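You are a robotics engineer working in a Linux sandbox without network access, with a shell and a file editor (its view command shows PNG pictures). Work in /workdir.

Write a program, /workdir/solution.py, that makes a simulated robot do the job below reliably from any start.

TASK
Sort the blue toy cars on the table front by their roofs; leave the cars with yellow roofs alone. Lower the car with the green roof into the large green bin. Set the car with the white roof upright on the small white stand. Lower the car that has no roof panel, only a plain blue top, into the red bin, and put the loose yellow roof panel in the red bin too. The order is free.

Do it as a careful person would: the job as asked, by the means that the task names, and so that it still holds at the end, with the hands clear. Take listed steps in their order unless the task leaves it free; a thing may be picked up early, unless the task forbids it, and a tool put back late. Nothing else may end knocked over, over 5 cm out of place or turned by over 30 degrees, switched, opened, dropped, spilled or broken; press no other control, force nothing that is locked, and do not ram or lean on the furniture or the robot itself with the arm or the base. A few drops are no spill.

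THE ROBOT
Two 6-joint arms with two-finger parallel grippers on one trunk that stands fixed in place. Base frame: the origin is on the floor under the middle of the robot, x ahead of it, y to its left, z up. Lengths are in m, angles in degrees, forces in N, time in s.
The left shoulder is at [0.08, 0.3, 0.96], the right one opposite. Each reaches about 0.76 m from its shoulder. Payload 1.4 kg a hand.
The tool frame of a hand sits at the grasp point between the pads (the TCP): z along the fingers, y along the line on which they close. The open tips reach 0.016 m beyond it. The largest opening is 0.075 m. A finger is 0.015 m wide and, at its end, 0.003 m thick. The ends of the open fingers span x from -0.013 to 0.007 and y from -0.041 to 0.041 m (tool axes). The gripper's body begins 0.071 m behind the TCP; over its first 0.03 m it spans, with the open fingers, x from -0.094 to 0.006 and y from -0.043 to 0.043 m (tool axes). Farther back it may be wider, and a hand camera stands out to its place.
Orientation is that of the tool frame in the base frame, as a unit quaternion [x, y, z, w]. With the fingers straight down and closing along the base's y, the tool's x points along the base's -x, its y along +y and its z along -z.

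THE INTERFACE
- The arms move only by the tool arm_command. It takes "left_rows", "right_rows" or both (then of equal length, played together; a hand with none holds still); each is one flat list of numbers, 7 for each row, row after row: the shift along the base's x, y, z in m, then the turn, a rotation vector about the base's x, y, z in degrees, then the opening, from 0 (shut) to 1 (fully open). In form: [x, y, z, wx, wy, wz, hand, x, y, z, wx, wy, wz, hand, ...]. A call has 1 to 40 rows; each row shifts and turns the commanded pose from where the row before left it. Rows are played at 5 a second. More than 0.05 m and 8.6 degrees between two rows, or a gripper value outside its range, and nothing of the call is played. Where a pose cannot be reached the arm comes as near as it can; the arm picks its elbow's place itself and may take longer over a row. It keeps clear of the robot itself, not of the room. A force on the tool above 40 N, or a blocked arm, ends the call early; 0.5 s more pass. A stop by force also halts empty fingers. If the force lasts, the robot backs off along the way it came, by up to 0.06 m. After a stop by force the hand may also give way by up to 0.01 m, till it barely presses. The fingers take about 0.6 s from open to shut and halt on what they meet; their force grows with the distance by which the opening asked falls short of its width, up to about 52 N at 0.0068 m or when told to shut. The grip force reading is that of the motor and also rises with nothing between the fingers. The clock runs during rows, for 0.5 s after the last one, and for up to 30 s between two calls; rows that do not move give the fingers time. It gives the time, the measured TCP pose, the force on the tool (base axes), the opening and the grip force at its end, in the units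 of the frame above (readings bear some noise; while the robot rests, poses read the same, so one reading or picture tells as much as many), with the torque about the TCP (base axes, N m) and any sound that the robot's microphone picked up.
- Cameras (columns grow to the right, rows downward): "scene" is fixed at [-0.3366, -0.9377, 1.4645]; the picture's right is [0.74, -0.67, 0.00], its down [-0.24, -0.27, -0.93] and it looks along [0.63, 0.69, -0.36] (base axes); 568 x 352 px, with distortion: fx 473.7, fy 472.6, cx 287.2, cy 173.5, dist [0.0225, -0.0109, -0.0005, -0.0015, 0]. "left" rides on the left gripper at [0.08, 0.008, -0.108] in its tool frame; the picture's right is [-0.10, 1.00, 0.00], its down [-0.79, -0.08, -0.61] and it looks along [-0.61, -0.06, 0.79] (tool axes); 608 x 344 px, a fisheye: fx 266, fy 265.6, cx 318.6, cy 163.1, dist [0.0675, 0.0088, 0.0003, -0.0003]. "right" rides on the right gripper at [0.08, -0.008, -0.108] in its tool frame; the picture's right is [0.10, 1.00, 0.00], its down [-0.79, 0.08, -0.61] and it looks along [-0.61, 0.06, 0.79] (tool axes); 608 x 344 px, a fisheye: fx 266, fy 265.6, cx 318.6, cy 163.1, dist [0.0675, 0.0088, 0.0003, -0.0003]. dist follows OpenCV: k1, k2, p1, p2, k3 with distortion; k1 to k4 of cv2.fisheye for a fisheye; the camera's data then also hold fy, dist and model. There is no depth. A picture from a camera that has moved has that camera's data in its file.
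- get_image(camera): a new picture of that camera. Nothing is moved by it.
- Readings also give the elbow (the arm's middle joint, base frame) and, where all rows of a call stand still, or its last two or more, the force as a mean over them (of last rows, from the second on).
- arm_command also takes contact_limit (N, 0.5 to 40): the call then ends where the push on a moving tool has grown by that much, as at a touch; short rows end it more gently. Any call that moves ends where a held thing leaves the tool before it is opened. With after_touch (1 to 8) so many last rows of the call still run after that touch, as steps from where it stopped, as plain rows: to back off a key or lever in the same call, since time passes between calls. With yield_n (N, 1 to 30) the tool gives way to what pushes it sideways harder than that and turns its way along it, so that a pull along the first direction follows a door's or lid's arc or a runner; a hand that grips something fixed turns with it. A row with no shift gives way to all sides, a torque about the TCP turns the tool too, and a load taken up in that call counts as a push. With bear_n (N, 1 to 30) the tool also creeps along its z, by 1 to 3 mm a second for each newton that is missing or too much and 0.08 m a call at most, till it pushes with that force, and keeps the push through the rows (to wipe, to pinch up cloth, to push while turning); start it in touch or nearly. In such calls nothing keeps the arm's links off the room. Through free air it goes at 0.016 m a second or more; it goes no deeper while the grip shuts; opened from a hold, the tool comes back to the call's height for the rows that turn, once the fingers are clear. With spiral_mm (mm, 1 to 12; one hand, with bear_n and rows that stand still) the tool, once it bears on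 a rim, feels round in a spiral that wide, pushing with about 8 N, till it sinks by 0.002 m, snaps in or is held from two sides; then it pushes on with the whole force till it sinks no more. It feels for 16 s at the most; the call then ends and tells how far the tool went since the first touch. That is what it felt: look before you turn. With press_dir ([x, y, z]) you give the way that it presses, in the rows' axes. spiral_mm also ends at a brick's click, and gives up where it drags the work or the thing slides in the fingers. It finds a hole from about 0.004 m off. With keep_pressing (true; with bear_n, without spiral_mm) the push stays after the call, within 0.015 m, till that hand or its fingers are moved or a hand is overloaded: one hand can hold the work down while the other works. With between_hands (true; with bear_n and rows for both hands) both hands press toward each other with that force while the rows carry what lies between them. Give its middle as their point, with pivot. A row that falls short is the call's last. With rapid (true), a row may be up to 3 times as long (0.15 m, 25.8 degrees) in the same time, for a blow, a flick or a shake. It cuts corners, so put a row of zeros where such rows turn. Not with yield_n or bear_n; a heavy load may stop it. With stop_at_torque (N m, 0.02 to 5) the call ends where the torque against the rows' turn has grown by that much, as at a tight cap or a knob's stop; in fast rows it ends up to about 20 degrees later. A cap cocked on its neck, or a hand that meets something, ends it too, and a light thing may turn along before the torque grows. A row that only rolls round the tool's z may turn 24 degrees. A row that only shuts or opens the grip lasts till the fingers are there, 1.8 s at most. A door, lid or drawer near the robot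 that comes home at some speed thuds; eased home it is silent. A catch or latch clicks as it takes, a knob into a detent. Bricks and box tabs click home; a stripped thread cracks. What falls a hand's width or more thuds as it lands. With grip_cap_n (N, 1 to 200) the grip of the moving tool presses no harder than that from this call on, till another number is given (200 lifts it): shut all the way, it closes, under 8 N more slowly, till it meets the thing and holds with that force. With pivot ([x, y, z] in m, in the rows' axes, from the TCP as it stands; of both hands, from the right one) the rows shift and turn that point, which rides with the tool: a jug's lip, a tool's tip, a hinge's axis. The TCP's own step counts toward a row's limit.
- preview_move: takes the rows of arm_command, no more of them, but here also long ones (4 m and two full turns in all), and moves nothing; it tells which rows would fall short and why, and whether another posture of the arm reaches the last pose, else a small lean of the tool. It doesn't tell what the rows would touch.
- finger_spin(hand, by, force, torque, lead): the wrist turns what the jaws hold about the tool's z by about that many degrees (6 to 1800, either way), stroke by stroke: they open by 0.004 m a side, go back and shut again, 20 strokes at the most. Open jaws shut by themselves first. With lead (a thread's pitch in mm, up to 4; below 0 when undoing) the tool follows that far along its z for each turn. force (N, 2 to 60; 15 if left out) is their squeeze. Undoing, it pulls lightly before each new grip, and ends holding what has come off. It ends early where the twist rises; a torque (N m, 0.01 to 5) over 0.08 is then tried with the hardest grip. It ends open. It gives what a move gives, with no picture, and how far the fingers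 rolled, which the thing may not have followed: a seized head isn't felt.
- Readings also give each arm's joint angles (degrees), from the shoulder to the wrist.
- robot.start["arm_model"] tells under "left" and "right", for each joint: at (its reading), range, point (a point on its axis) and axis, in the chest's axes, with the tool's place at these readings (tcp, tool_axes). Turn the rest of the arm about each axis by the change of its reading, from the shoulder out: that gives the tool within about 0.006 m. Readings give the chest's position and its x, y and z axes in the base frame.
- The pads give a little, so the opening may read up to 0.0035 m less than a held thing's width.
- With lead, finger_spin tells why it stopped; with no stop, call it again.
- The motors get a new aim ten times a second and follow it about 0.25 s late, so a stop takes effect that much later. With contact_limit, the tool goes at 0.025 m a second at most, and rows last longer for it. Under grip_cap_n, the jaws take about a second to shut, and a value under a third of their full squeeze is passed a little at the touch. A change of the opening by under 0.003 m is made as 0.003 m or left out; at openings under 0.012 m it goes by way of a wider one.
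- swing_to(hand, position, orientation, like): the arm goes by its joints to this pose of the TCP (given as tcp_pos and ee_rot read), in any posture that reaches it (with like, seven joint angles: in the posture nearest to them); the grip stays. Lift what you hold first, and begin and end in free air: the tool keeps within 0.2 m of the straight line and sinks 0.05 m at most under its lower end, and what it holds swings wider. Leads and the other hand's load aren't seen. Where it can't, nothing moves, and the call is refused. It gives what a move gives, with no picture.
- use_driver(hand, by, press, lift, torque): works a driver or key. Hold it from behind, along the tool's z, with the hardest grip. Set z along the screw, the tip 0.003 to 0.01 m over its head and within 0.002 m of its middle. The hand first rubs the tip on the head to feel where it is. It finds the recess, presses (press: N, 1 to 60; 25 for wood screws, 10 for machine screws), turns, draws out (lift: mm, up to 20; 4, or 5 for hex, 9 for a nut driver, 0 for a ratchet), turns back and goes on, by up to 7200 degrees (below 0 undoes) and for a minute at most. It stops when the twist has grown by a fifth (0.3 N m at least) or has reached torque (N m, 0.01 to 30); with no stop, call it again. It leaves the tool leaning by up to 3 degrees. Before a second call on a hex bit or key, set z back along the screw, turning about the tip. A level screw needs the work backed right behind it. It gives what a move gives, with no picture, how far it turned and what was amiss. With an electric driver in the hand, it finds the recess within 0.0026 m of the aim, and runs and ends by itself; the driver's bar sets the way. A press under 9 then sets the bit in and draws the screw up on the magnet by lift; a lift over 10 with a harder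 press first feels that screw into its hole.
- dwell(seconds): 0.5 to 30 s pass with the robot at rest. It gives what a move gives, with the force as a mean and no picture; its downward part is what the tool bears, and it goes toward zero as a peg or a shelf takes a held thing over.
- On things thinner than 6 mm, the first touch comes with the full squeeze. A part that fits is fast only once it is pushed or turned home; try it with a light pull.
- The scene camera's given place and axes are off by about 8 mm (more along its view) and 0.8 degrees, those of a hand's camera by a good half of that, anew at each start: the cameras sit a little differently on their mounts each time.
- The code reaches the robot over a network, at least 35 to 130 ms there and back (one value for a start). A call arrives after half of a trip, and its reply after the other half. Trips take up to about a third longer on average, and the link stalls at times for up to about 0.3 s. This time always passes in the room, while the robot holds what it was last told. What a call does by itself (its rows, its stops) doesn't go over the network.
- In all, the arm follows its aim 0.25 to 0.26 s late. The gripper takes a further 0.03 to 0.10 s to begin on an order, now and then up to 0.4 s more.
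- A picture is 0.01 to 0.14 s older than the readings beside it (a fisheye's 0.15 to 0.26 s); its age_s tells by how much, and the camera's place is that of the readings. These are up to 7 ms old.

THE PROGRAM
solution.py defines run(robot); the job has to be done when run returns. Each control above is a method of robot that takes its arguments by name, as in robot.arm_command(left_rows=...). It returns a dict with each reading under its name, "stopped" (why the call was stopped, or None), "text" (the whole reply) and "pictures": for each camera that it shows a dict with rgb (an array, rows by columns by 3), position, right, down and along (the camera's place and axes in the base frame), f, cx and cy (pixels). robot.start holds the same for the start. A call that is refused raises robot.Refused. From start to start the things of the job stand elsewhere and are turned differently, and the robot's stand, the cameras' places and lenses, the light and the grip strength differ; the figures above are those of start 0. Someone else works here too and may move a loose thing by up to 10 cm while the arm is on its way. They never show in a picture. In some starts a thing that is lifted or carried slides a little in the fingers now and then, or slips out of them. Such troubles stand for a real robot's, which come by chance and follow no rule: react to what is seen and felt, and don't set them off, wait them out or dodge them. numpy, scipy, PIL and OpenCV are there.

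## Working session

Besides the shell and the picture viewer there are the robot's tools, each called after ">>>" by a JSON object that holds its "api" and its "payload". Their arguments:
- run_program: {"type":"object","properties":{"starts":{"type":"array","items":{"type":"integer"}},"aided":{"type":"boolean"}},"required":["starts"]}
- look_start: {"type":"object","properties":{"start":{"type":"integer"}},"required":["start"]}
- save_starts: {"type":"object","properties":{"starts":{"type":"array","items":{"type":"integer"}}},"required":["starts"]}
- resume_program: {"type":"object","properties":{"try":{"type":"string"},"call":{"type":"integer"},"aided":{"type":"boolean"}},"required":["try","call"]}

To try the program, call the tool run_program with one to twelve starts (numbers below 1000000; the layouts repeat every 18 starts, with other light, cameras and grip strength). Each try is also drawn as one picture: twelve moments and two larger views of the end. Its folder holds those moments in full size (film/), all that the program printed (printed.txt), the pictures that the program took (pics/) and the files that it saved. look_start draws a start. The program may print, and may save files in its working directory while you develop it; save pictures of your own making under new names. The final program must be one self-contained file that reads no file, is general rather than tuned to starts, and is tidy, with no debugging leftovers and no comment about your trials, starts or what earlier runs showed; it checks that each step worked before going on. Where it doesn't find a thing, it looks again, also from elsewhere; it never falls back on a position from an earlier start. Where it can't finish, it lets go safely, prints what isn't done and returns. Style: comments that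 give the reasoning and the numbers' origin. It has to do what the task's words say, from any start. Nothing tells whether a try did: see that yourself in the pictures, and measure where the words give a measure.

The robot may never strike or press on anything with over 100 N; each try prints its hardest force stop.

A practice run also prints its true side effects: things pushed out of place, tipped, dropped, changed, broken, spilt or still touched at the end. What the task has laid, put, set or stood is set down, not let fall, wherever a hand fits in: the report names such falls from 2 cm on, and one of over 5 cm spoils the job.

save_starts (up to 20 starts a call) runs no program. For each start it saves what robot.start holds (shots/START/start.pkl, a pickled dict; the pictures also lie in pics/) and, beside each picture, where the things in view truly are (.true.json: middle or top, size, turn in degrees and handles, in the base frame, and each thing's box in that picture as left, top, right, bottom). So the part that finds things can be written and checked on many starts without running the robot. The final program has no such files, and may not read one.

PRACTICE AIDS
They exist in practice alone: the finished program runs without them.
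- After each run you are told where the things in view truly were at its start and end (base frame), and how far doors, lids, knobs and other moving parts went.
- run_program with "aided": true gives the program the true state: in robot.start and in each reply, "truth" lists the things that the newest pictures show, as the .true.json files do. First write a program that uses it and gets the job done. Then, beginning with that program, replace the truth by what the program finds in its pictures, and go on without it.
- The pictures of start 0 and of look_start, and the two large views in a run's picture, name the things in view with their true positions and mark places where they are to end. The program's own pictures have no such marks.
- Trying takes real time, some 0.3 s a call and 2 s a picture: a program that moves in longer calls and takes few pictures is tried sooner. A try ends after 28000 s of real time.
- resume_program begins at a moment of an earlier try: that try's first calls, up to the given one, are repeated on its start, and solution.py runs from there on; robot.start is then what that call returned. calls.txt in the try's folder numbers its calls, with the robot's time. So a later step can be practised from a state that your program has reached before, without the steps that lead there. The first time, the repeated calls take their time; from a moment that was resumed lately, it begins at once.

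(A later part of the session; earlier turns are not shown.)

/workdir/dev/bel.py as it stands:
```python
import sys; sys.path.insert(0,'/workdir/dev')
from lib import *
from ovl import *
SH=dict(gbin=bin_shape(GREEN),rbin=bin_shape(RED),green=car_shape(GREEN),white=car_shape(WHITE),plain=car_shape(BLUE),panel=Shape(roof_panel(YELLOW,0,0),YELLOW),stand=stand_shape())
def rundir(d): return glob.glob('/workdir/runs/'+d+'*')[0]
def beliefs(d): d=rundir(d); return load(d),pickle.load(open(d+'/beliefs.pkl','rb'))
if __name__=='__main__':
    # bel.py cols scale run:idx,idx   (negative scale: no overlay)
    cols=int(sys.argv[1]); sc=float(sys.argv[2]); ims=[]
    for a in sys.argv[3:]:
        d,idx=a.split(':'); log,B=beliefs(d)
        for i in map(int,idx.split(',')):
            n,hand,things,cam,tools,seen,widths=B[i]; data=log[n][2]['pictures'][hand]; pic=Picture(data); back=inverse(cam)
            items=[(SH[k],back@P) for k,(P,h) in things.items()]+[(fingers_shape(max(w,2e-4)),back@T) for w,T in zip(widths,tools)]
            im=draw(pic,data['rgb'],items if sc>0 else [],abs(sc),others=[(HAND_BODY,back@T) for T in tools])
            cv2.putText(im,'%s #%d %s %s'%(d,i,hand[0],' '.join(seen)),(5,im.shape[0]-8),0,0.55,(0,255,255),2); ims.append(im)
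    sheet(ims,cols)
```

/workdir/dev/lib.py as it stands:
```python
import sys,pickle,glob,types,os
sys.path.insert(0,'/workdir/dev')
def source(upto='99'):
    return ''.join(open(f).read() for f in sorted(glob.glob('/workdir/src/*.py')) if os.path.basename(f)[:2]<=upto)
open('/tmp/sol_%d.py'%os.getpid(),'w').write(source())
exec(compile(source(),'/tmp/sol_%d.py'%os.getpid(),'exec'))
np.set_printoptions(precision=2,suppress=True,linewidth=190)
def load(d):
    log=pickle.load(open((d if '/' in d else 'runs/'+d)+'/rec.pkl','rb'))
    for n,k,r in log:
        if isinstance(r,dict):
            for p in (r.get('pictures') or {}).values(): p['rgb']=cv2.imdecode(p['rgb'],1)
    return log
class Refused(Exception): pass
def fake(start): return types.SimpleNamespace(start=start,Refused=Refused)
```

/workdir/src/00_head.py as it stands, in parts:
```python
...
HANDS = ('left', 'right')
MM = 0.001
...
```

```bash
cd /workdir && cat runs/014_start14/trace.txt | cut -c1-110; grep -v look runs/014_start0/trace.txt runs/014_start3/trace.txt -h
```

```text
  look#0 call 4 l tcp [0.269 0.373 1.122] w 75.0 rbin plain green
  look#1 call 6 l tcp [0.311 0.232 1.136] w 75.0 rbin plain green
  look#2 call 8 l tcp [0.314 0.045 1.121] w 75.0 plain green gbin stand
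  look#3 call 10 l tcp [0.484 0.071 1.067] w 75.0 gbin green stand
  look#4 call 13 r tcp [ 0.266 -0.378  1.125] w 75.0 gbin green white
  look#5 call 15 r tcp [ 0.309 -0.234  1.138] w 75.0 gbin white green plain
  look#6 call 17 r tcp [ 0.311 -0.045  1.116] w 75.0 gbin rbin green plain stand
  look#7 call 19 r tcp [ 0.487 -0.072  1.064] w 75.0 gbin green rbin plain stand panel
  look#8 call 22 r tcp [ 0.425 -0.06   1.011] w 75.0 gbin green plain stand panel
plan green right cost 7 width 57 lean 26  -> 
  look#9 call 25 l tcp [0.412 0.064 1.054] w 75.0 rbin gbin plain green
TAKE green
  look#10 call 32 r tcp [ 0.536 -0.048  0.964] w 75.0 green plain stand panel
  look#11 call 36 r tcp [ 0.536 -0.044  0.926] w 75.0 green plain stand panel
  look#12 call 40 r tcp [ 0.537 -0.048  0.943] w 55.7 green plain stand panel
SET_DOWN green
  look#13 call 43 r tcp [ 0.556 -0.191  1.064] w 55.7 gbin green stand
  look#14 call 44 l tcp [0.411 0.064 1.053] w 75.0 rbin gbin plain green
  look#15 call 46 r tcp [ 0.567 -0.207  0.943] w 55.7 gbin green
  look#16 call 47 l tcp [0.412 0.063 1.053] w 75.0 rbin gbin plain green
  look#17 call 50 r tcp [ 0.567 -0.205  0.923] w 55.7 gbin green
  look#18 call 53 r tcp [ 0.566 -0.204  0.962] w 67.5 gbin green stand
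  look#19 call 56 l tcp [0.422 0.181 1.009] w 75.0 rbin plain gbin
plan plain left cost 5 width 52 lean 31 bench -> 
plan plain left cost 1 width 52 lean 29  -> bench
TAKE plain
  look#20 call 59 l tcp [0.483 0.127 0.964] w 75.0 plain rbin stand panel
  look#21 call 67 l tcp [0.484 0.128 0.927] w 75.0 plain rbin stand panel
  look#22 call 71 l tcp [0.483 0.128 0.942] w 50.7 plain rbin stand
SET_DOWN plain
  look#23 call 73 l tcp [ 0.503 -0.024  0.972] w 50.4 gbin plain stand panel
  look#24 call 77 l tcp [ 0.502 -0.025  0.936] w 50.4 gbin plain stand panel
  look#25 call 80 l tcp [ 0.503 -0.025  0.922] w 50.4 gbin plain stand panel
  look#26 call 83 l tcp [ 0.503 -0.025  0.959] w 75.0 gbin plain rbin stand panel
  look#27 call 85 l tcp [0.457 0.15  1.011] w 75.0 rbin gbin plain stand panel
plan panel left cost 1 width 45 lean 18  -> 
  look#28 call 88 r tcp [0.344 0.053 1.127] w 67.5 rbin plain panel
TAKE panel
  look#29 call 91 l tcp [0.543 0.115 0.916] w 75.0 stand plain panel
  look#30 call 99 l tcp [0.54  0.114 0.877] w 75.0 stand plain panel
  look#31 call 103 l tcp [0.541 0.113 0.892] w 43.7 stand plain panel
SET_DOWN panel
  look#32 call 105 l tcp [0.521 0.405 1.011] w 43.7 rbin panel
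  look#33 call 106 r tcp [0.344 0.054 1.126] w 67.5 rbin plain
  look#34 call 108 l tcp [0.518 0.413 0.891] w 43.7 rbin panel
  look#35 call 109 r tcp [0.343 0.053 1.126] w 67.5 rbin plain
  look#36 call 112 l tcp [0.518 0.412 0.874] w 43.7
  look#37 call 115 l tcp [0.52  0.411 0.912] w 55.7 rbin panel
  look#38 call 118 r tcp [ 0.436 -0.064  1.01 ] w 67.5 gbin plain green stand
plan plain left cost 16 width 52 lean 34  -> 
  look#39 call 120 r tcp [0.228 0.004 1.072] w 67.5 rbin stand
TAKE plain
  look#40 call 123 l tcp [ 0.505 -0.024  0.967] w 74.8 gbin plain stand
  look#41 call 125 l tcp [ 0.504 -0.023  0.924] w 74.8 gbin plain stand
  look#42 call 129 l tcp [ 0.507 -0.025  0.945] w 50.7 gbin plain stand
SET_DOWN plain
  look#43 call 131 l tcp [0.513 0.373 1.073] w 50.7 rbin plain
  look#44 call 132 r tcp [0.227 0.004 1.071] w 67.5 rbin stand plain
  look#45 call 134 l tcp [0.519 0.376 0.951] w 50.7 rbin plain
  look#46 call 135 r tcp [0.226 0.003 1.072] w 67.5 rbin stand plain
  look#47 call 138 l tcp [0.517 0.378 0.927] w 50.7 rbin plain
  look#48 call 141 l tcp [0.518 0.38  0.966] w 62.7 rbin plain
  look#49 call 144 r tcp [ 0.445 -0.362  1.009] w 67.5 white green stand
plan white right cost 149 width 57 lean 71  -> 
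plan white left cost 41 width 45 lean 60 bench -> 
plan white right cost 0 width 57 lean 29  -> bench
TAKE white
  look#50 call 147 r tcp [ 0.532 -0.371  0.968] w 74.5 gbin white
  look#51 call 150 r tcp [ 0.535 -0.371  0.926] w 74.5 gbin white
  look#52 call 154 r tcp [ 0.535 -0.37   0.937] w 55.7 gbin white
SET_DOWN white
  look#53 call 156 r tcp [ 0.537 -0.014  0.969] w 55.7 white gbin rbin stand
  look#54 call 160 r tcp [ 0.535 -0.015  0.936] w 55.7 gbin white stand
  look#55 call 163 r tcp [ 0.535 -0.017  0.916] w 55.7 gbin white stand
  look#56 call 166 r tcp [ 0.532 -0.019  0.955] w 74.5 gbin white stand
plan white left cost 42 width 45 lean 64  -> 
  look#57 call 168 r tcp [ 0.579 -0.156  1.063] w 74.5 gbin white stand plain
TAKE white
  look#58 call 171 l tcp [0.546 0.001 0.967] w 74.8 white gbin
  look#59 call 175 l tcp [ 0.541 -0.001  0.929] w 74.8 white gbin
  look#60 call 179 l tcp [ 0.543 -0.003  0.939] w 46.2 white gbin
SET_DOWN white
  look#61 call 181 l tcp [0.733 0.112 1.007] w 46.2 white gbin
  look#62 call 182 r tcp [ 0.58  -0.154  1.067] w 74.5 gbin white
  look#63 call 190 l tcp [0.734 0.117 0.959] w 46.2 white stand gbin
  look#64 call 191 r tcp [ 0.58  -0.154  1.066] w 74.5 gbin white plain
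  look#65 call 199 l tcp [0.733 0.119 0.96 ] w 46.2 white stand gbin
  look#66 call 200 r tcp [ 0.579 -0.152  1.066] w 74.5 gbin white plain
  look#67 call 208 l tcp [0.735 0.113 0.963] w 46.2 white stand gbin
  look#68 call 209 r tcp [ 0.58  -0.153  1.066] w 74.5 gbin white plain
  look#69 call 212 l tcp [0.733 0.113 0.953] w 46.2 stand white gbin
  look#70 call 215 l tcp [0.731 0.114 0.982] w 75.0 white gbin
plan green right cost 7 width 57 lean 20  -> 
TAKE green
SET_DOWN green
plan plain left cost 3 width 52 lean 27 bench -> 
plan plain left cost 1 width 52 lean 33  -> bench
TAKE plain
SET_DOWN plain
plan panel left cost 0 width 45 lean 15  -> 
TAKE panel
SET_DOWN panel
plan plain left cost 15 width 52 lean 33  -> 
TAKE plain
SET_DOWN plain
plan white right cost 8 width 57 lean 67  -> 
TAKE white
SET_DOWN white
plan green right cost 8 width 57 lean 31  -> 
TAKE green
SET_DOWN green
plan plain left cost 3 width 52 lean 30 bench -> 
plan plain left cost 1 width 52 lean 30  -> bench
TAKE plain
SET_DOWN plain
plan panel left cost 1 width 45 lean 16  -> 
TAKE panel
SET_DOWN panel
plan plain left cost 15 width 52 lean 30  -> 
TAKE plain
SET_DOWN plain
plan white right cost 16 width 57 lean 69  -> 
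TAKE white
SET_DOWN white
```

View /workdir/runs/014_start14/film.png

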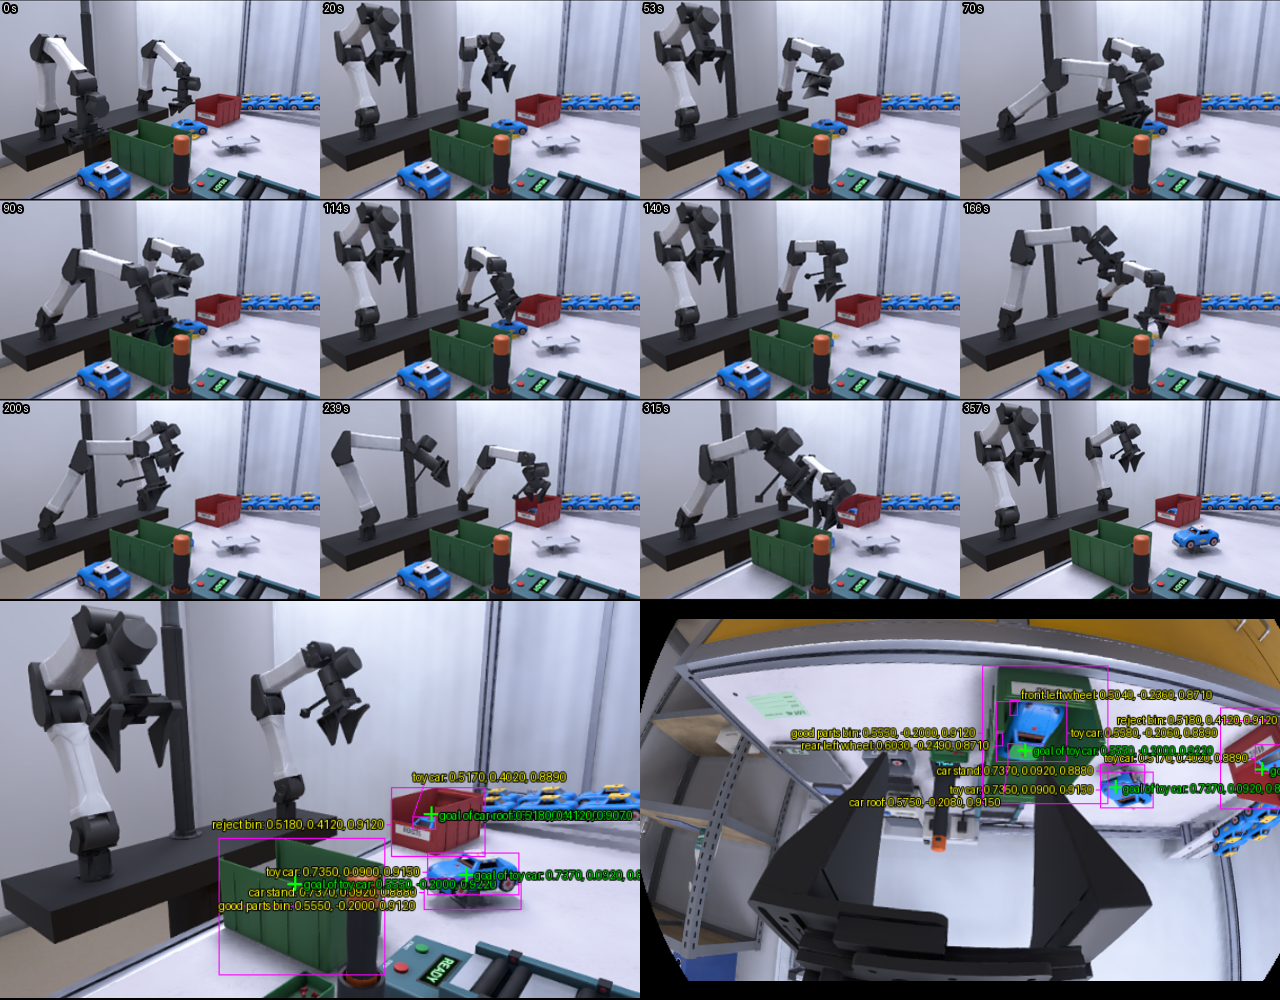

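>>> {"api": "run_program", "payload": {"starts": [1,2,4,5,6,7,8,9], "aided": true}}

```text
start 1: the program ran to its end; ended at 982 s after 553 calls; force stops 0; side effects: none; picture: runs/015_start1/film.png
truly, at the start (base frame, m): toy car middle [0.575, -0.095, 0.885], turned -90.0 degrees; good parts bin middle [0.604, -0.255, 0.912], turned 90.0 degrees; toy car middle [0.575, -0.42, 0.885], turned -90.0 degrees; car stand top [0.787, 0.042, 0.888], turned -35.0 degrees; toy car middle [0.561, 0.118, 0.888], turned -24.0 degrees; reject bin middle [0.682, 0.392, 0.912], turned 44.0 degrees; car roof middle [0.588, 0.06, 0.853], turned -90.0 degrees; rear right wheel middle [0.548, 0.179, 0.867], turned to -4.7 degrees (shut 0.0, open 360.0); roof screw middle [0.572, 0.142, 0.914], turned -24.0 degrees; front right wheel middle [0.507, 0.088, 0.873], turned to -0.7 degrees (shut 0.0, open 360.0); bonnet screw middle [0.548, 0.089, 0.899], turned -24.0 degrees; rear left wheel middle [0.615, 0.149, 0.867], turned to -0.9 degrees (shut 0.0, open 360.0); front left wheel middle [0.526, -0.457, 0.867], turned to 0.0 degrees (shut 0.0, open 360.0); front left wheel middle [0.574, 0.058, 0.873], turned to 11.6 degrees (shut 0.0, open 360.0); bonnet screw middle [0.542, -0.095, 0.893], turned -90.0 degrees; car roof middle [0.592, -0.42, 0.911], turned -90.0 degrees
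truly, at the end (base frame, m): toy car middle [0.59, -0.247, 0.889], turned -96.0 degrees; good parts bin middle [0.604, -0.255, 0.912], turned 90.0 degrees; toy car middle [0.789, 0.038, 0.915], turned -36.0 degrees; car stand top [0.787, 0.042, 0.888], turned -35.0 degrees; toy car middle [0.603, 0.154, 0.885], turned -91.0 degrees; reject bin middle [0.681, 0.393, 0.912], turned 44.0 degrees; car roof middle [0.6, 0.026, 0.853], turned -161.0 degrees; car roof middle [0.608, -0.249, 0.915], turned -96.0 degrees; front left wheel middle [0.554, 0.118, 0.867], turned to 13.5 degrees (shut 0.0, open 360.0)
truly, parts that move: rear right wheel turns from 0 (shut) to 360 (open) degrees: -4.7 at the start, -31.8 to 0.2 on the way, -3.5 at the end; front right wheel turns from 0 (shut) to 360 (open) degrees: -0.7 at the start, -29.3 to 0 on the way, -6.8 at the end; rear left wheel turns from 0 (shut) to 360 (open) degrees: -0.9 at the start, -79.3 to 0.3 on the way, -10.7 at the end; front left wheel turns from 0 (shut) to 360 (open) degrees: 0 at the start, 0 to 0 on the way, 0 at the end; front left wheel turns from 0 (shut) to 360 (open) degrees: 11.6 at the start, 11.6 to 11.6 on the way, 11.6 at the end; front left wheel turns from 0 (shut) to 360 (open) degrees: 0 at the start, -40.3 to 13.5 on the way, 13.5 at the end; front left wheel turns from 0 (shut) to 360 (open) degrees: 0.1 at the start, 0.1 to 0.1 on the way, 0.1 at the end; front right wheel turns from 0 (shut) to 360 (open) degrees: -0.7 at the start, -0.7 to -0.7 on the way, -0.7 at the end
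the loose yellow roof panel is not in the hand as it should be
the loose yellow roof panel is not in the hand as it should be
the loose yellow roof panel is not in the hand as it should be
the fingers missed the loose yellow roof panel
the car with no roof panel is not in the hand as it should be
the car with no roof panel is not in the hand as it should be
the car with no roof panel is not in the hand as it should be
the car with no roof panel is not in the hand as it should be
not done: ['the loose yellow roof panel', 'the car with no roof panel']

start 2: the program ran to its end; ended at 301 s after 199 calls; force stops 0; side effects: none; picture: runs/015_start2/film.png
truly, at the start (base frame, m): toy car middle [0.475, -0.095, 0.885], turned -90.0 degrees; good parts bin middle [0.505, -0.25, 0.912], turned -90.0 degrees; toy car middle [0.475, -0.42, 0.885], turned -90.0 degrees; car stand top [0.687, 0.042, 0.888], turned -35.0 degrees; toy car middle [0.49, 0.113, 0.885], turned -82.0 degrees; reject bin middle [0.498, 0.354, 0.912], turned 15.0 degrees; car roof middle [0.488, 0.06, 0.853], turned -88.0 degrees; front left wheel middle [0.426, -0.457, 0.867], turned to 0.0 degrees (shut 0.0, open 360.0); front right wheel middle [0.436, 0.142, 0.867], turned to -69.4 degrees (shut 0.0, open 360.0); car roof middle [0.492, -0.42, 0.911], turned -90.0 degrees; front left wheel middle [0.447, 0.069, 0.867], turned to -69.5 degrees (shut 0.0, open 360.0); rear left wheel middle [0.526, -0.457, 0.867], turned to 0.0 degrees (shut 0.0, open 360.0); front left wheel middle [0.473, 0.575, 0.878], turned to 0.1 degrees (shut 0.0, open 360.0); rear left wheel middle [0.546, 0.083, 0.867], turned to -118.0 degrees (shut 0.0, open 360.0); car roof middle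 [0.532, 0.611, 0.933], turned -90.0 degrees; toy car middle [0.519, 0.612, 0.904], turned -90.0 degrees
truly, at the end (base frame, m): toy car middle [0.502, -0.245, 0.889], turned -83.0 degrees; good parts bin middle [0.505, -0.25, 0.912], turned -90.0 degrees; toy car middle [0.685, 0.04, 0.915], turned -35.0 degrees; toy car middle [0.505, 0.372, 0.889], turned 10.0 degrees; reject bin middle [0.499, 0.354, 0.912], turned 15.0 degrees; car roof middle [0.519, -0.243, 0.915], turned -83.0 degrees; front left wheel middle [0.55, 0.33, 0.871], turned to -64.7 degrees (shut 0.0, open 360.0); spare screw middle [0.62, -0.376, 0.858], turned 10.0 degrees
truly, parts that move: front left wheel turns from 0 (shut) to 360 (open) degrees: 0 at the start, 0 to 0 on the way, 0 at the end; front right wheel turns from 0 (shut) to 360 (open) degrees: -69.4 at the start, -86.5 to 0 on the way, -3.3 at the end; front left wheel turns from 0 (shut) to 360 (open) degrees: -69.5 at the start, -70.1 to -69.5 on the way, -70.1 at the end; rear left wheel turns from 0 (shut) to 360 (open) degrees: 0 at the start, 0 to 0 on the way, 0 at the end; front left wheel turns from 0 (shut) to 360 (open) degrees: 0.1 at the start, 0.1 to 0.1 on the way, 0.1 at the end; rear left wheel turns from 0 (shut) to 360 (open) degrees: -118 at the start, -118 to -118 on the way, -118 at the end; rear left wheel turns from 0 (shut) to 360 (open) degrees: 0 at the start, -129.9 to 0.1 on the way, -110.5 at the end; front left wheel turns from 0 (shut) to 360 (open) degrees: 0 at the start, 0 to 0 on the way, -0 at the end
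not done: []

start 4: the program ran to its end; ended at 453 s after 253 calls; force stops 0; side effects: car tipped; car was dropped, not set down; toy car was let fall 9 cm into its place; picture: runs/015_start4/film.png
truly, at the start (base frame, m): toy car middle [0.475, -0.095, 0.885], turned -90.0 degrees; good parts bin middle [0.505, -0.25, 0.912], turned -90.0 degrees; toy car middle [0.475, -0.42, 0.885], turned -90.0 degrees; car stand top [0.687, 0.042, 0.888], turned -35.0 degrees; toy car middle [0.481, 0.142, 0.885], turned 5.0 degrees; reject bin middle [0.474, 0.431, 0.912], turned 1.0 degrees; car roof middle [0.488, 0.06, 0.853], turned -90.0 degrees; rear right wheel middle [0.44, 0.189, 0.867], turned to 0.4 degrees (shut 0.0, open 360.0); front left wheel middle [0.426, -0.457, 0.867], turned to 0.0 degrees (shut 0.0, open 360.0); car roof middle [0.492, -0.42, 0.911], turned -90.0 degrees; front right wheel middle [0.449, 0.089, 0.867], turned to 0.4 degrees (shut 0.0, open 360.0); rear left wheel middle [0.526, -0.457, 0.867], turned to 0.0 degrees (shut 0.0, open 360.0); car roof middle [0.532, 0.611, 0.933], turned -90.0 degrees; toy car middle [0.519, 0.612, 0.904], turned -90.0 degrees; rear left wheel middle [0.572, 0.574, 0.894], turned to 0.1 degrees (shut 0.0, open 360.0); front left wheel middle [0.426, -0.132, 0.867], turned to 0.0 degrees (shut 0.0, open 360.0)
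truly, at the end (base frame, m): toy car middle [0.512, -0.24, 0.889], turned -81.0 degrees; good parts bin middle [0.505, -0.245, 0.912], turned -90.0 degrees; toy car middle [0.505, -0.357, 0.893], turned 85.0 degrees; car stand top [0.687, 0.042, 0.888], turned -35.0 degrees; toy car middle [0.483, 0.417, 0.889], turned 9.0 degrees; reject bin middle [0.475, 0.431, 0.912], turned 1.0 degrees; front left wheel middle [0.455, -0.37, 0.93], turned to 531.2 degrees (shut 0.0, open 360.0); front right wheel middle [0.454, 0.363, 0.871], turned to 79.9 degrees (shut 0.0, open 360.0); bonnet screw middle [0.488, 0.385, 0.897], turned 9.0 degrees; roof screw middle [0.479, 0.441, 0.916], turned 9.0 degrees; front right wheel middle [0.455, -0.37, 0.856], turned to 33.7 degrees (shut 0.0, open 360.0); car roof middle [0.529, -0.237, 0.915], turned -81.0 degrees; car roof middle [0.525, -0.331, 0.893], turned 86.0 degrees; rear right wheel middle [0.439, 0.462, 0.871], turned to 18.6 degrees (shut 0.0, open 360.0); rear left wheel middle [0.555, -0.379, 0.93], turned to -1.8 degrees (shut 0.0, open 360.0); rear right wheel middle [0.555, -0.379, 0.856], turned to -33.5 degrees (shut 0.0, open 360.0)
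truly, parts that move: rear right wheel turns from 0 (shut) to 360 (open) degrees: 0.4 at the start, -33.5 to 23.3 on the way, 18.6 at the end; front left wheel turns from 0 (shut) to 360 (open) degrees: 0 at the start, 0 to 0 on the way, 0 at the end; front right wheel turns from 0 (shut) to 360 (open) degrees: 0.4 at the start, -0.2 to 79.9 on the way, 79.9 at the end; rear left wheel turns from 0 (shut) to 360 (open) degrees: 0 at the start, 0 to 0 on the way, 0 at the end; rear left wheel turns from 0 (shut) to 360 (open) degrees: 0.1 at the start, 0.1 to 0.1 on the way, 0.1 at the end; front left wheel turns from 0 (shut) to 360 (open) degrees: 0 at the start, 0 to 0 on the way, 0 at the end; rear left wheel turns from 0 (shut) to 360 (open) degrees: 0 at the start, -14.1 to 19.4 on the way, -1.8 at the end; rear right wheel turns from 0 (shut) to 360 (open) degrees: 0.4 at the start, 0.4 to 0.4 on the way, 0.4 at the end
the right arm was stopped: stopped in row 4 (right hand): the held thing left the tool; the commanded pose is now the measured one
the right arm was stopped: stopped in row 10 (right hand): the held thing left the tool; the commanded pose is now the measured one
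the car with the white roof was not found
the car with the white roof was not found
not done: ['the car with the white roof']

start 5: the program ran to its end; ended at 290 s after 171 calls; force stops 0; side effects: none; picture: runs/015_start5/film.png
truly, at the start (base frame, m): toy car middle [0.475, -0.095, 0.885], turned -90.0 degrees; good parts bin middle [0.505, -0.25, 0.912], turned -90.0 degrees; toy car middle [0.475, -0.42, 0.885], turned -90.0 degrees; car stand top [0.687, 0.042, 0.888], turned -35.0 degrees; toy car middle [0.53, 0.109, 0.885], turned 67.0 degrees; reject bin middle [0.543, 0.399, 0.912], turned -170.0 degrees; car roof middle [0.491, 0.057, 0.853], turned -92.0 degrees; front left wheel middle [0.426, -0.457, 0.867], turned to 0.0 degrees (shut 0.0, open 360.0); car roof middle [0.492, -0.42, 0.911], turned -90.0 degrees; rear right wheel middle [0.469, 0.096, 0.867], turned to 154.0 degrees (shut 0.0, open 360.0); rear left wheel middle [0.526, -0.457, 0.867], turned to 0.0 degrees (shut 0.0, open 360.0); front left wheel middle [0.473, 0.575, 0.878], turned to 0.1 degrees (shut 0.0, open 360.0); front right wheel middle [0.561, 0.056, 0.867], turned to 210.2 degrees (shut 0.0, open 360.0); car roof middle [0.532, 0.611, 0.933], turned -90.0 degrees; toy car middle [0.519, 0.612, 0.904], turned -90.0 degrees; rear left wheel middle [0.572, 0.574, 0.894], turned to 0.1 degrees (shut 0.0, open 360.0)
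truly, at the end (base frame, m): toy car middle [0.503, -0.246, 0.889], turned -82.0 degrees; good parts bin middle [0.505, -0.25, 0.912], turned -90.0 degrees; toy car middle [0.685, 0.04, 0.915], turned -35.0 degrees; reject bin middle [0.543, 0.399, 0.912], turned -170.0 degrees; car roof middle [0.521, -0.244, 0.915], turned -82.0 degrees; front left wheel middle [0.473, 0.575, 0.878], turned to 0.1 degrees (shut 0.0, open 360.0); car roof middle [0.532, 0.611, 0.933], turned -90.0 degrees
truly, parts that move: front left wheel turns from 0 (shut) to 360 (open) degrees: 0 at the start, 0 to 0 on the way, 0 at the end; rear right wheel turns from 0 (shut) to 360 (open) degrees: 154 at the start, -4.9 to 169.5 on the way, 168.7 at the end; rear left wheel turns from 0 (shut) to 360 (open) degrees: 0 at the start, 0 to 0 on the way, 0 at the end; front left wheel turns from 0 (shut) to 360 (open) degrees: 0.1 at the start, 0.1 to 0.1 on the way, 0.1 at the end; front right wheel turns from 0 (shut) to 360 (open) degrees: 210.2 at the start, -4.6 to 244 on the way, 244 at the end; rear left wheel turns from 0 (shut) to 360 (open) degrees: 0.1 at the start, 0.1 to 0.1 on the way, 0.1 at the end; rear left wheel turns from 0 (shut) to 360 (open) degrees: 0 at the start, -0.9 to 202.5 on the way, -0 at the end; front left wheel turns from 0 (shut) to 360 (open) degrees: 0 at the start, 0 to 0 on the way, 0 at the end
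not done: []

start 6: the program ran to its end; ended at 566 s after 320 calls; force stops 0; side effects: none; picture: runs/015_start6/film.png
truly, at the start (base frame, m): toy car middle [0.425, -0.095, 0.885], turned -90.0 degrees; good parts bin middle [0.455, -0.25, 0.912], turned -90.0 degrees; toy car middle [0.425, -0.42, 0.885], turned -90.0 degrees; car stand top [0.637, 0.042, 0.888], turned -35.0 degrees; toy car middle [0.415, 0.104, 0.888], turned -25.0 degrees; reject bin middle [0.529, 0.346, 0.912], turned 69.0 degrees; car roof middle [0.437, 0.06, 0.853], turned -90.0 degrees; front left wheel middle [0.376, -0.457, 0.867], turned to 0.0 degrees (shut 0.0, open 360.0); rear right wheel middle [0.403, 0.165, 0.867], turned to 2.9 degrees (shut 0.0, open 360.0); car roof middle [0.442, -0.42, 0.911], turned -90.0 degrees; front right wheel middle [0.361, 0.075, 0.873], turned to 0.1 degrees (shut 0.0, open 360.0); rear left wheel middle [0.47, 0.134, 0.867], turned to -0.1 degrees (shut 0.0, open 360.0); rear left wheel middle [0.476, -0.457, 0.867], turned to 0.0 degrees (shut 0.0, open 360.0); front left wheel middle [0.427, 0.043, 0.873], turned to 6.9 degrees (shut 0.0, open 360.0); front left wheel middle [0.423, 0.575, 0.878], turned to 0.1 degrees (shut 0.0, open 360.0); bonnet screw middle [0.435, 0.612, 0.907], turned -90.0 degrees
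truly, at the end (base frame, m): toy car middle [0.454, -0.247, 0.889], turned -82.0 degrees; good parts bin middle [0.455, -0.25, 0.912], turned -90.0 degrees; toy car middle [0.638, 0.041, 0.915], turned -35.0 degrees; car stand top [0.637, 0.042, 0.888], turned -35.0 degrees; toy car middle [0.547, 0.333, 0.889], turned 62.0 degrees; reject bin middle [0.529, 0.345, 0.912], turned 69.0 degrees; front left wheel middle [0.41, -0.29, 0.871], turned to 14.7 degrees (shut 0.0, open 360.0); car roof middle [0.471, -0.244, 0.915], turned -82.0 degrees; roof screw middle [0.526, 0.345, 0.916], turned 62.0 degrees; bonnet screw middle [0.576, 0.318, 0.897], turned 62.0 degrees; front left wheel middle [0.423, 0.575, 0.878], turned to 0.1 degrees (shut 0.0, open 360.0); spare screw middle [0.57, -0.376, 0.858], turned 10.0 degrees; car roof middle [0.482, 0.611, 0.933], turned -90.0 degrees; spare screw middle [0.58, -0.388, 0.859], turned -55.0 degrees; direction switch middle [0.666, -0.415, 1.039], slid to -0.005 (shut -0.005, open 0.005); spare screw middle [0.589, -0.375, 0.858], turned -70.0 degrees
truly, parts that move: front left wheel turns from 0 (shut) to 360 (open) degrees: 0 at the start, 0 to 0 on the way, 0 at the end; rear right wheel turns from 0 (shut) to 360 (open) degrees: 2.9 at the start, -5.3 to 84 on the way, -1.2 at the end; front right wheel turns from 0 (shut) to 360 (open) degrees: 0.1 at the start, -1.7 to 104.2 on the way, -1.2 at the end; rear left wheel turns from 0 (shut) to 360 (open) degrees: -0.1 at the start, -0.1 to -0.1 on the way, -0.1 at the end; rear left wheel turns from 0 (shut) to 360 (open) degrees: 0 at the start, 0 to 0 on the way, 0 at the end; front left wheel turns from 0 (shut) to 360 (open) degrees: 6.9 at the start, 6.9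 to 8.5 on the way, 8.5 at the end; front left wheel turns from 0 (shut) to 360 (open) degrees: 0.1 at the start, 0.1 to 0.1 on the way, 0.1 at the end; front left wheel turns from 0 (shut) to 360 (open) degrees: 0 at the start, -0.2 to 137 on the way, 137 at the end
the car with no roof panel was not found
the car with no roof panel was not found
the car with no roof panel was not found
the car with no roof panel was not found
not done: ['the car with no roof panel']

start 7: the program ran to its end; ended at 359 s after 212 calls; force stops 0; side effects: none; picture: runs/015_start7/film.png
truly, at the start (base frame, m): toy car middle [0.475, -0.045, 0.885], turned -90.0 degrees; good parts bin middle [0.505, -0.2, 0.912], turned -90.0 degrees; toy car middle [0.475, -0.37, 0.885], turned -90.0 degrees; car stand top [0.687, 0.092, 0.888], turned -35.0 degrees; toy car middle [0.414, 0.157, 0.885], turned 116.0 degrees; reject bin middle [0.527, 0.476, 0.912], turned -97.0 degrees; car roof middle [0.487, 0.108, 0.853], turned -88.0 degrees; front left wheel middle [0.442, 0.211, 0.867], turned to -281.5 degrees (shut 0.0, open 360.0); bonnet screw middle [0.444, 0.171, 0.893], turned 116.0 degrees; rear left wheel middle [0.352, 0.167, 0.867], turned to -270.3 degrees (shut 0.0, open 360.0); front left wheel middle [0.426, -0.407, 0.867], turned to 0.0 degrees (shut 0.0, open 360.0); front right wheel middle [0.426, -0.333, 0.867], turned to 0.0 degrees (shut 0.0, open 360.0); roof screw middle [0.393, 0.146, 0.912], turned 116.0 degrees; front right wheel middle [0.475, 0.145, 0.867], turned to -255.5 degrees (shut 0.0, open 360.0); rear right wheel middle [0.385, 0.101, 0.867], turned to -304.7 degrees (shut 0.0, open 360.0); car roof middle [0.492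, -0.37, 0.911], turned -90.0 degrees
truly, at the end (base frame, m): toy car middle [0.514, -0.194, 0.889], turned -82.0 degrees; good parts bin middle [0.505, -0.2, 0.912], turned -90.0 degrees; toy car middle [0.685, 0.092, 0.915], turned -36.0 degrees; toy car middle [0.515, 0.483, 0.889], turned 72.0 degrees; reject bin middle [0.527, 0.477, 0.912], turned -97.0 degrees; front left wheel middle [0.47, -0.237, 0.871], turned to -14.5 degrees (shut 0.0, open 360.0); car roof middle [0.531, -0.192, 0.915], turned -82.0 degrees; bonnet screw middle [0.546, 0.472, 0.897], turned 72.0 degrees; spare screw middle [0.62, -0.326, 0.858], turned 10.0 degrees
truly, parts that move: front left wheel turns from 0 (shut) to 360 (open) degrees: -281.5 at the start, -281.5 to -281.5 on the way, -281.5 at the end; rear left wheel turns from 0 (shut) to 360 (open) degrees: -270.3 at the start, -270.3 to 0.3 on the way, -0 at the end; front left wheel turns from 0 (shut) to 360 (open) degrees: 0 at the start, 0 to 0 on the way, 0 at the end; front right wheel turns from 0 (shut) to 360 (open) degrees: 0 at the start, 0 to 0 on the way, 0 at the end; front right wheel turns from 0 (shut) to 360 (open) degrees: -255.5 at the start, -255.5 to -255.5 on the way, -255.5 at the end; rear right wheel turns from 0 (shut) to 360 (open) degrees: -304.7 at the start, -334.1 to -0.3 on the way, -334.1 at the end; front right wheel turns from 0 (shut) to 360 (open) degrees: 0 at the start, -258.8 to 0 on the way, -258.8 at the end; rear left wheel turns from 0 (shut) to 360 (open) degrees: 0 at the start, 0 to 0 on the way, 0 at the end
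the car with no roof panel has moved
the car with no roof panel has moved
not done: []

start 8: the program ran to its end; ended at 267 s after 167 calls; force stops 0; side effects: none; picture: runs/015_start8/film.png
truly, at the start (base frame, m): toy car middle [0.475, -0.145, 0.885], turned -90.0 degrees; good parts bin middle [0.506, -0.297, 0.912], turned -90.0 degrees; toy car middle [0.475, -0.47, 0.885], turned -90.0 degrees; car stand top [0.687, -0.008, 0.888], turned -35.0 degrees; toy car middle [0.483, 0.137, 0.885], turned -92.0 degrees; reject bin middle [0.472, 0.352, 0.912], turned -13.0 degrees; car roof middle [0.488, 0.01, 0.853], turned -90.0 degrees; front left wheel middle [0.426, -0.182, 0.867], turned to 0.0 degrees (shut 0.0, open 360.0); car roof middle [0.492, -0.145, 0.911], turned -90.0 degrees; car roof middle [0.492, -0.47, 0.911], turned -90.0 degrees; rear right wheel middle [0.526, -0.108, 0.867], turned to 0.0 degrees (shut 0.0, open 360.0); front right wheel middle [0.426, -0.108, 0.867], turned to 0.0 degrees (shut 0.0, open 360.0); parts tray middle [0.632, -0.45, 0.862], turned -92.0 degrees; rear left wheel middle [0.526, -0.507, 0.867], turned to 0.0 degrees (shut 0.0, open 360.0); front left wheel middle [0.426, -0.507, 0.867], turned to 0.0 degrees (shut 0.0, open 360.0); start button middle [0.719, -0.285, 0.887], slid to -0.0 (shut 0.0, open 0.003)
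truly, at the end (base frame, m): toy car middle [0.504, -0.301, 0.889], turned -97.0 degrees; good parts bin middle [0.506, -0.297, 0.912], turned -90.0 degrees; toy car middle [0.688, -0.011, 0.915], turned -35.0 degrees; toy car middle [0.465, 0.341, 0.889], turned -19.0 degrees; reject bin middle [0.472, 0.352, 0.912], turned -12.0 degrees; car roof middle [0.521, -0.303, 0.915], turned -97.0 degrees; toy car middle [0.519, 0.562, 0.904], turned -90.0 degrees
truly, parts that move: front left wheel turns from 0 (shut) to 360 (open) degrees: 0 at the start, 0 to 0.2 on the way, 0.2 at the end; rear right wheel turns from 0 (shut) to 360 (open) degrees: 0 at the start, -1.2 to 0.3 on the way, -1.2 at the end; front right wheel turns from 0 (shut) to 360 (open) degrees: 0 at the start, -1.1 to 15.3 on the way, -1.1 at the end; rear left wheel turns from 0 (shut) to 360 (open) degrees: 0 at the start, 0 to 1.2 on the way, 0.1 at the end; front left wheel turns from 0 (shut) to 360 (open) degrees: 0 at the start, 0 to 0 on the way, 0 at the end; start button slides from 0 (shut) to 3 (open) mm: -0 at the start, -0 to -0 on the way, -0 at the end; front right wheel turns from 0 (shut) to 360 (open) degrees: 0.3 at the start, 0.3 to 0.3 on the way, 0.3 at the end; front right wheel turns from 0 (shut) to 360 (open) degrees: 0 at the start, 0 to 0 on the way, 0 at the end
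not done: []

start 9: the program ran to its end; ended at 365 s after 215 calls; force stops 0; side effects: none; picture: runs/015_start9/film.png
truly, at the start (base frame, m): toy car middle [0.425, -0.095, 0.885], turned -90.0 degrees; good parts bin middle [0.49, -0.243, 0.912], turned 85.0 degrees; toy car middle [0.425, -0.42, 0.885], turned -90.0 degrees; car stand top [0.637, 0.042, 0.888], turned -35.0 degrees; toy car middle [0.441, 0.133, 0.885], turned 81.0 degrees; reject bin middle [0.482, 0.4, 0.912], turned 163.0 degrees; car roof middle [0.438, 0.06, 0.853], turned -90.0 degrees; front right wheel middle [0.376, -0.383, 0.867], turned to 0.0 degrees (shut 0.0, open 360.0); front left wheel middle [0.376, -0.457, 0.867], turned to 0.0 degrees (shut 0.0, open 360.0); car roof middle [0.442, -0.42, 0.911], turned -90.0 degrees; rear left wheel middle [0.476, -0.457, 0.867], turned to 0.0 degrees (shut 0.0, open 360.0); front left wheel middle [0.376, -0.132, 0.867], turned to 0.0 degrees (shut 0.0, open 360.0); spare screw middle [0.57, -0.376, 0.858], turned 10.0 degrees; spare screw middle [0.58, -0.388, 0.859], turned -55.0 degrees; spare screw middle [0.58, -0.406, 0.858], turned -130.0 degrees; parts tray middle [0.582, -0.4, 0.862], turned -92.0 degrees
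truly, at the end (base frame, m): toy car middle [0.491, -0.238, 0.889], turned -88.0 degrees; good parts bin middle [0.49, -0.243, 0.912], turned 85.0 degrees; toy car middle [0.638, 0.042, 0.915], turned -36.0 degrees; toy car middle [0.479, 0.372, 0.889], turned 171.0 degrees; reject bin middle [0.482, 0.4, 0.912], turned 163.0 degrees; roof screw middle [0.475, 0.348, 0.916], turned 171.0 degrees; car roof middle [0.508, -0.237, 0.915], turned -88.0 degrees; bonnet screw middle [0.484, 0.405, 0.897], turned 171.0 degrees; front left wheel middle [0.423, 0.575, 0.878], turned to 0.1 degrees (shut 0.0, open 360.0); spare screw middle [0.57, -0.376, 0.858], turned 10.0 degrees; spare screw middle [0.58, -0.388, 0.859], turned -55.0 degrees; direction switch middle [0.666, -0.415, 1.039], slid to -0.005 (shut -0.005, open 0.005); spare screw middle [0.589, -0.375, 0.858], turned -70.0 degrees; spare screw middle [0.58, -0.406, 0.858], turned -130.0 degrees; parts tray middle [0.582, -0.4, 0.862], turned -92.0 degrees; car roof middle [0.482, 0.611, 0.933], turned -90.0 degrees
truly, parts that move: front right wheel turns from 0 (shut) to 360 (open) degrees: 0 at the start, -82.7 to 5.5 on the way, -82.7 at the end; front left wheel turns from 0 (shut) to 360 (open) degrees: 0 at the start, 0 to 0 on the way, 0 at the end; rear left wheel turns from 0 (shut) to 360 (open) degrees: 0 at the start, -1.2 to 1.1 on the way, 0 at the end; front left wheel turns from 0 (shut) to 360 (open) degrees: 0 at the start, 0 to 0 on the way, 0 at the end; rear right wheel turns from 0 (shut) to 360 (open) degrees: 0.3 at the start, -66.1 to 5.4 on the way, -66.1 at the end; front right wheel turns from 0 (shut) to 360 (open) degrees: 0 at the start, 0 to 0 on the way, 0 at the end;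 rear left wheel turns from 0 (shut) to 360 (open) degrees: 0.3 at the start, 0.3 to 0.3 on the way, 0.3 at the end; rear left wheel turns from 0 (shut) to 360 (open) degrees: 0 at the start, 0 to 0 on the way, 0 at the end
the car with no roof panel is not in the hand as it should be
not done: []
```

```bash
cd /workdir && export OMP_NUM_THREADS=1 && grep -n -A22 "plan white" runs/015_start4/trace.txt | cut -c1-130 | head -48; cat > dev/calls.py <<'E'
import sys; sys.path.insert(0,'/workdir/dev')
from bel import *
log=load(rundir(sys.argv[1])); a,b=int(sys.argv[2]),int(sys.argv[3])
for i in range(a,b+1):
    n,k,r=log[i]
    if n=='get_image': print(i,'img',k['camera']); continue
    h=[x for x in HANDS if x+'_rows' in k][0]; rows=np.reshape(k[h+'_rows'],(-1,7))
    print(i,'t %.1f'%r['time'],h[0],len(rows),'rows d',(rows[:,:3].sum(0)/MM).round(1),'rot',rows[:,3:6].sum(0).round(1),'op %.2f'%rows[-1,6],'tcp',np.round(np.array(r[h+'_tcp_pos'])/MM,1),'w %.1f g %.0f'%(r[h+'_gripper_width']/MM,r[h+'_gripper_force']),'F',np.round(r[h+'_wrist_force']),(r['stopped'] or '')[:40])
E
```

```text
67:plan white right cost 9 width 57 lean 68  -> 
68-  look#53 call 147 l tcp [0.596 0.187 1.02 ] w 62.3 rbin stand
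69-TAKE white
70-  look#54 call 150 r tcp [ 0.471 -0.419  0.961] w 74.9 gbin white
71-  look#55 call 153 r tcp [ 0.468 -0.422  0.92 ] w 74.9 gbin white
72-TROUBLE the right arm was stopped: stopped in row 4 (right hand): the held thing left the tool; the commanded pose is now the m
73-  look#56 call 161 r tcp [ 0.405 -0.416  1.008] w 74.9 green stand white
74:plan white right cost 9 width 57 lean 67  -> 
75-  look#57 call 164 l tcp [0.596 0.187 1.022] w 62.3 rbin stand
76-TAKE white
77-  look#58 call 167 r tcp [ 0.476 -0.42   0.96 ] w 74.9 gbin white
78-  look#59 call 169 r tcp [ 0.472 -0.422  0.921] w 74.9 gbin white
79-  look#60 call 173 r tcp [ 0.479 -0.423  0.938] w 55.5 white gbin
80-SET_DOWN white
81-TROUBLE the right arm was stopped: stopped in row 10 (right hand): the held thing left the tool; the commanded pose is now the 
82-  look#61 call 179 r tcp [ 0.416 -0.416  1.007] w 74.9 green stand
83-  look#62 call 182 l tcp [ 0.397 -0.246  1.055] w 62.3
84-  look#63 call 185 r tcp [ 0.416 -0.417  1.007] w 74.9 green stand
85-  look#64 call 187 r tcp [ 0.381 -0.419  1.006] w 74.9 gbin green stand
86-  look#65 call 189 r tcp [ 0.349 -0.319  1.01 ] w 74.9 gbin green stand
87-  look#66 call 191 r tcp [ 0.528 -0.414  1.007] w 74.9 gbin green stand
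88-  look#67 call 193 r tcp [ 0.54  -0.28   1.011] w 74.9 gbin green
89-  look#68 call 195 r tcp [ 0.365 -0.199  1.021] w 74.9 gbin green
90-  look#69 call 197 r tcp [ 0.543 -0.217  1.017] w 74.9 gbin green stand
91-  look#70 call 199 r tcp [ 0.387 -0.066  1.007] w 74.9 gbin green rbin plain
92-  look#71 call 201 r tcp [ 0.553 -0.065  1.002] w 74.9 stand
93-  look#72 call 204 l tcp [0.381 0.188 1.015] w 62.3 rbin gbin plain
94-  look#73 call 206 l tcp [0.552 0.185 1.01 ] w 62.3 gbin stand
95-  look#74 call 208 l tcp [0.354 0.293 1.014] w 62.3 rbin gbin plain stand
96-  look#75 call 210 l tcp [0.549 0.265 1.014] w 62.3 rbin
```

```bash
cd /workdir && export OMP_NUM_THREADS=1 && python dev/calls.py 015_start4 151 177; echo; python dev/calls.py 013_start14 33 41 2>&1 | tail -9;  python dev/bel.py 2 1.2 015_start4:55,56,60,61
```

```text
151 t 255.3 r 5 rows d [  0.2  -1.2 -39.2] rot [-0.   1.   0.1] op 1.00 tcp [ 471.3 -423.4  932.2] w 74.9 g 0 F [-2.  1.  3.] 
152 t 256.1 r 1 rows d [-1.2 -1.2 -0.6] rot [-0.1 -0.  -0.1] op 1.00 tcp [ 469.5 -424.9  931. ] w 74.9 g 0 F [ 1. -0.  2.] 
153 img right
154 t 257.8 r 3 rows d [ 3.6  4.6 -8.8] rot [0.  0.1 0.7] op 1.00 tcp [ 470.8 -423.1  921.1] w 74.9 g 0 F [-1. -0.  2.] 
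155 t 259.7 r 4 rows d [0. 0. 0.] rot [ 0. -0.  0.] op 0.00 tcp [ 471.5 -423.2  921.7] w 55.9 g 56 F [-1.  0.  2.] 
156 t 261.4 r 4 rows d [ 8.5 -1.8 50. ] rot [-1.8 -4.2  0.7] op 0.00 tcp [ 477.1 -424.2  959.9] w 0.0 g 28 F [ 2. -1.  0.] stopped in row 4 (right hand): the held 
157 t 263.4 r 7 rows d [-0.4  0.6 64.6] rot [-0.1 -2.  -0.2] op 0.00 tcp [ 476.7 -423.3 1019.3] w 0.0 g 28 F [-1.  1. -3.] 
158 t 265.6 r 4 rows d [0. 0. 0.] rot [ 0. -0. -0.] op 1.00 tcp [ 476.3 -423.4 1021.2] w 74.9 g 0 F [ 1.  1. -2.] 
159 t 270.4 l 21 rows d [-326.2  111.7  105. ] rot [ 77.3 -29.7 -28. ] op 0.83 tcp [ 267.9  299.7 1130.6] w 62.3 g 0 F [1. 0. 2.] 
160 t 273.9 r 13 rows d [-65.    5.6 -18.7] rot [ 3.9 61.1 -7.1] op 1.00 tcp [ 410.4 -417.7 1008.5] w 74.9 g 0 F [-8.  1. -5.] 
161 img right
162 t 278.4 r 8 rows d [-143.5  119.6  121.5] rot [  2.3 -15.    6.7] op 1.00 tcp [ 270.7 -296.8 1125.7] w 74.9 g 0 F [ 1. -1.  2.] 
163 t 283.6 l 21 rows d [ 326.2 -111.5 -104.5] rot [-77.6  29.7  27.4] op 0.83 tcp [ 592.6  189.1 1029.1] w 62.3 g 0 F [-13.  -2.  -3.] 
164 img left
165 t 285.3 r 4 rows d [0. 0. 0.] rot [0. 0. 0.] op 1.00 tcp [ 270.6 -296.7 1125.5] w 74.9 g 0 F [ 1. -2.  2.] 
166 t 290.8 r 24 rows d [ 205.2 -126.2 -159.8] rot [ -0.8 -42.1  -0.8] op 1.00 tcp [ 474.5 -422.9  971.2] w 74.9 g 0 F [1. 0. 2.] 
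167 img right
168 t 292.5 r 4 rows d [ -1.1  -1.1 -40. ] rot [-0.1  1.1  0. ] op 1.00 tcp [ 473.5 -424.8  931.4] w 74.9 g 0 F [ 0. -0.  3.] 
169 img right
170 t 294.1 r 3 rows d [ 2.7  1.8 -9.1] rot [-0.   0.1  0.1] op 1.00 tcp [ 476.7 -424.6  923. ] w 74.9 g 0 F [-0. -2.  2.] 
171 t 295.7 r 4 rows d [0. 0. 0.] rot [-0.  0.  0.] op 0.00 tcp [ 477.2 -423.6  923.3] w 55.5 g 56 F [-0. -0.  1.] 
172 t 297.1 r 4 rows d [10.1 -1.7 51.3] rot [-1.9 -4.3  0.5] op 0.00 tcp [ 479.7 -423.9  950. ] w 55.5 g 56 F [ 0. -1. -3.] 
173 img right
174 t 300.6 r 38 rows d [194.6 471.8  70.3] rot [-4.1 -5.9 53.6] op 0.00 tcp [ 481.8 -422.4 1081.6] w 0.0 g 38 F [ 0.  1. -0.] stopped in row 10 (right hand): the held
175 t 302.4 r 6 rows d [-2.1  1.4 64.5] rot [-0.1 -2.1 -0.2] op 0.00 tcp [ 481.9 -422.3 1139.2] w 0.0 g 39 F [ 0.  0. -4.] 
176 t 304.2 r 4 rows d [0. 0. 0.] rot [ 0.  0. -0.] op 1.00 tcp [ 481.4 -422.1 1141. ] w 74.9 g 0 F [-0.  1. -3.] 
177 t 308.9 l 21 rows d [-326.2  111.5  104.5] rot [ 77.4 -29.6 -27.7] op 0.83 tcp [ 268.8  298.7 1133.2] w 62.3 g 0 F [2. 0. 2.] 

33 t 62.1 r 4 rows d [ 1.5  1.5 25. ] rot [ 0.1 -0.9  0. ] op 0.00 tcp [540.1 -40.9 949. ] w 0.0 g 42 F [5. 3. 2.] stopped in row 4 (right hand): the held 
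Traceback (most recent call last):
  File "/workdir/dev/calls.py", line 7, in <module>
    h=[x for x in HANDS if x+'_rows' in k][0]; rows=np.reshape(k[h+'_rows'],(-1,7))
      ~~~~~~~~~~~~~~~~~~~~~~~~~~~~~~~~~~~~^^^
IndexError: list index out of range
```

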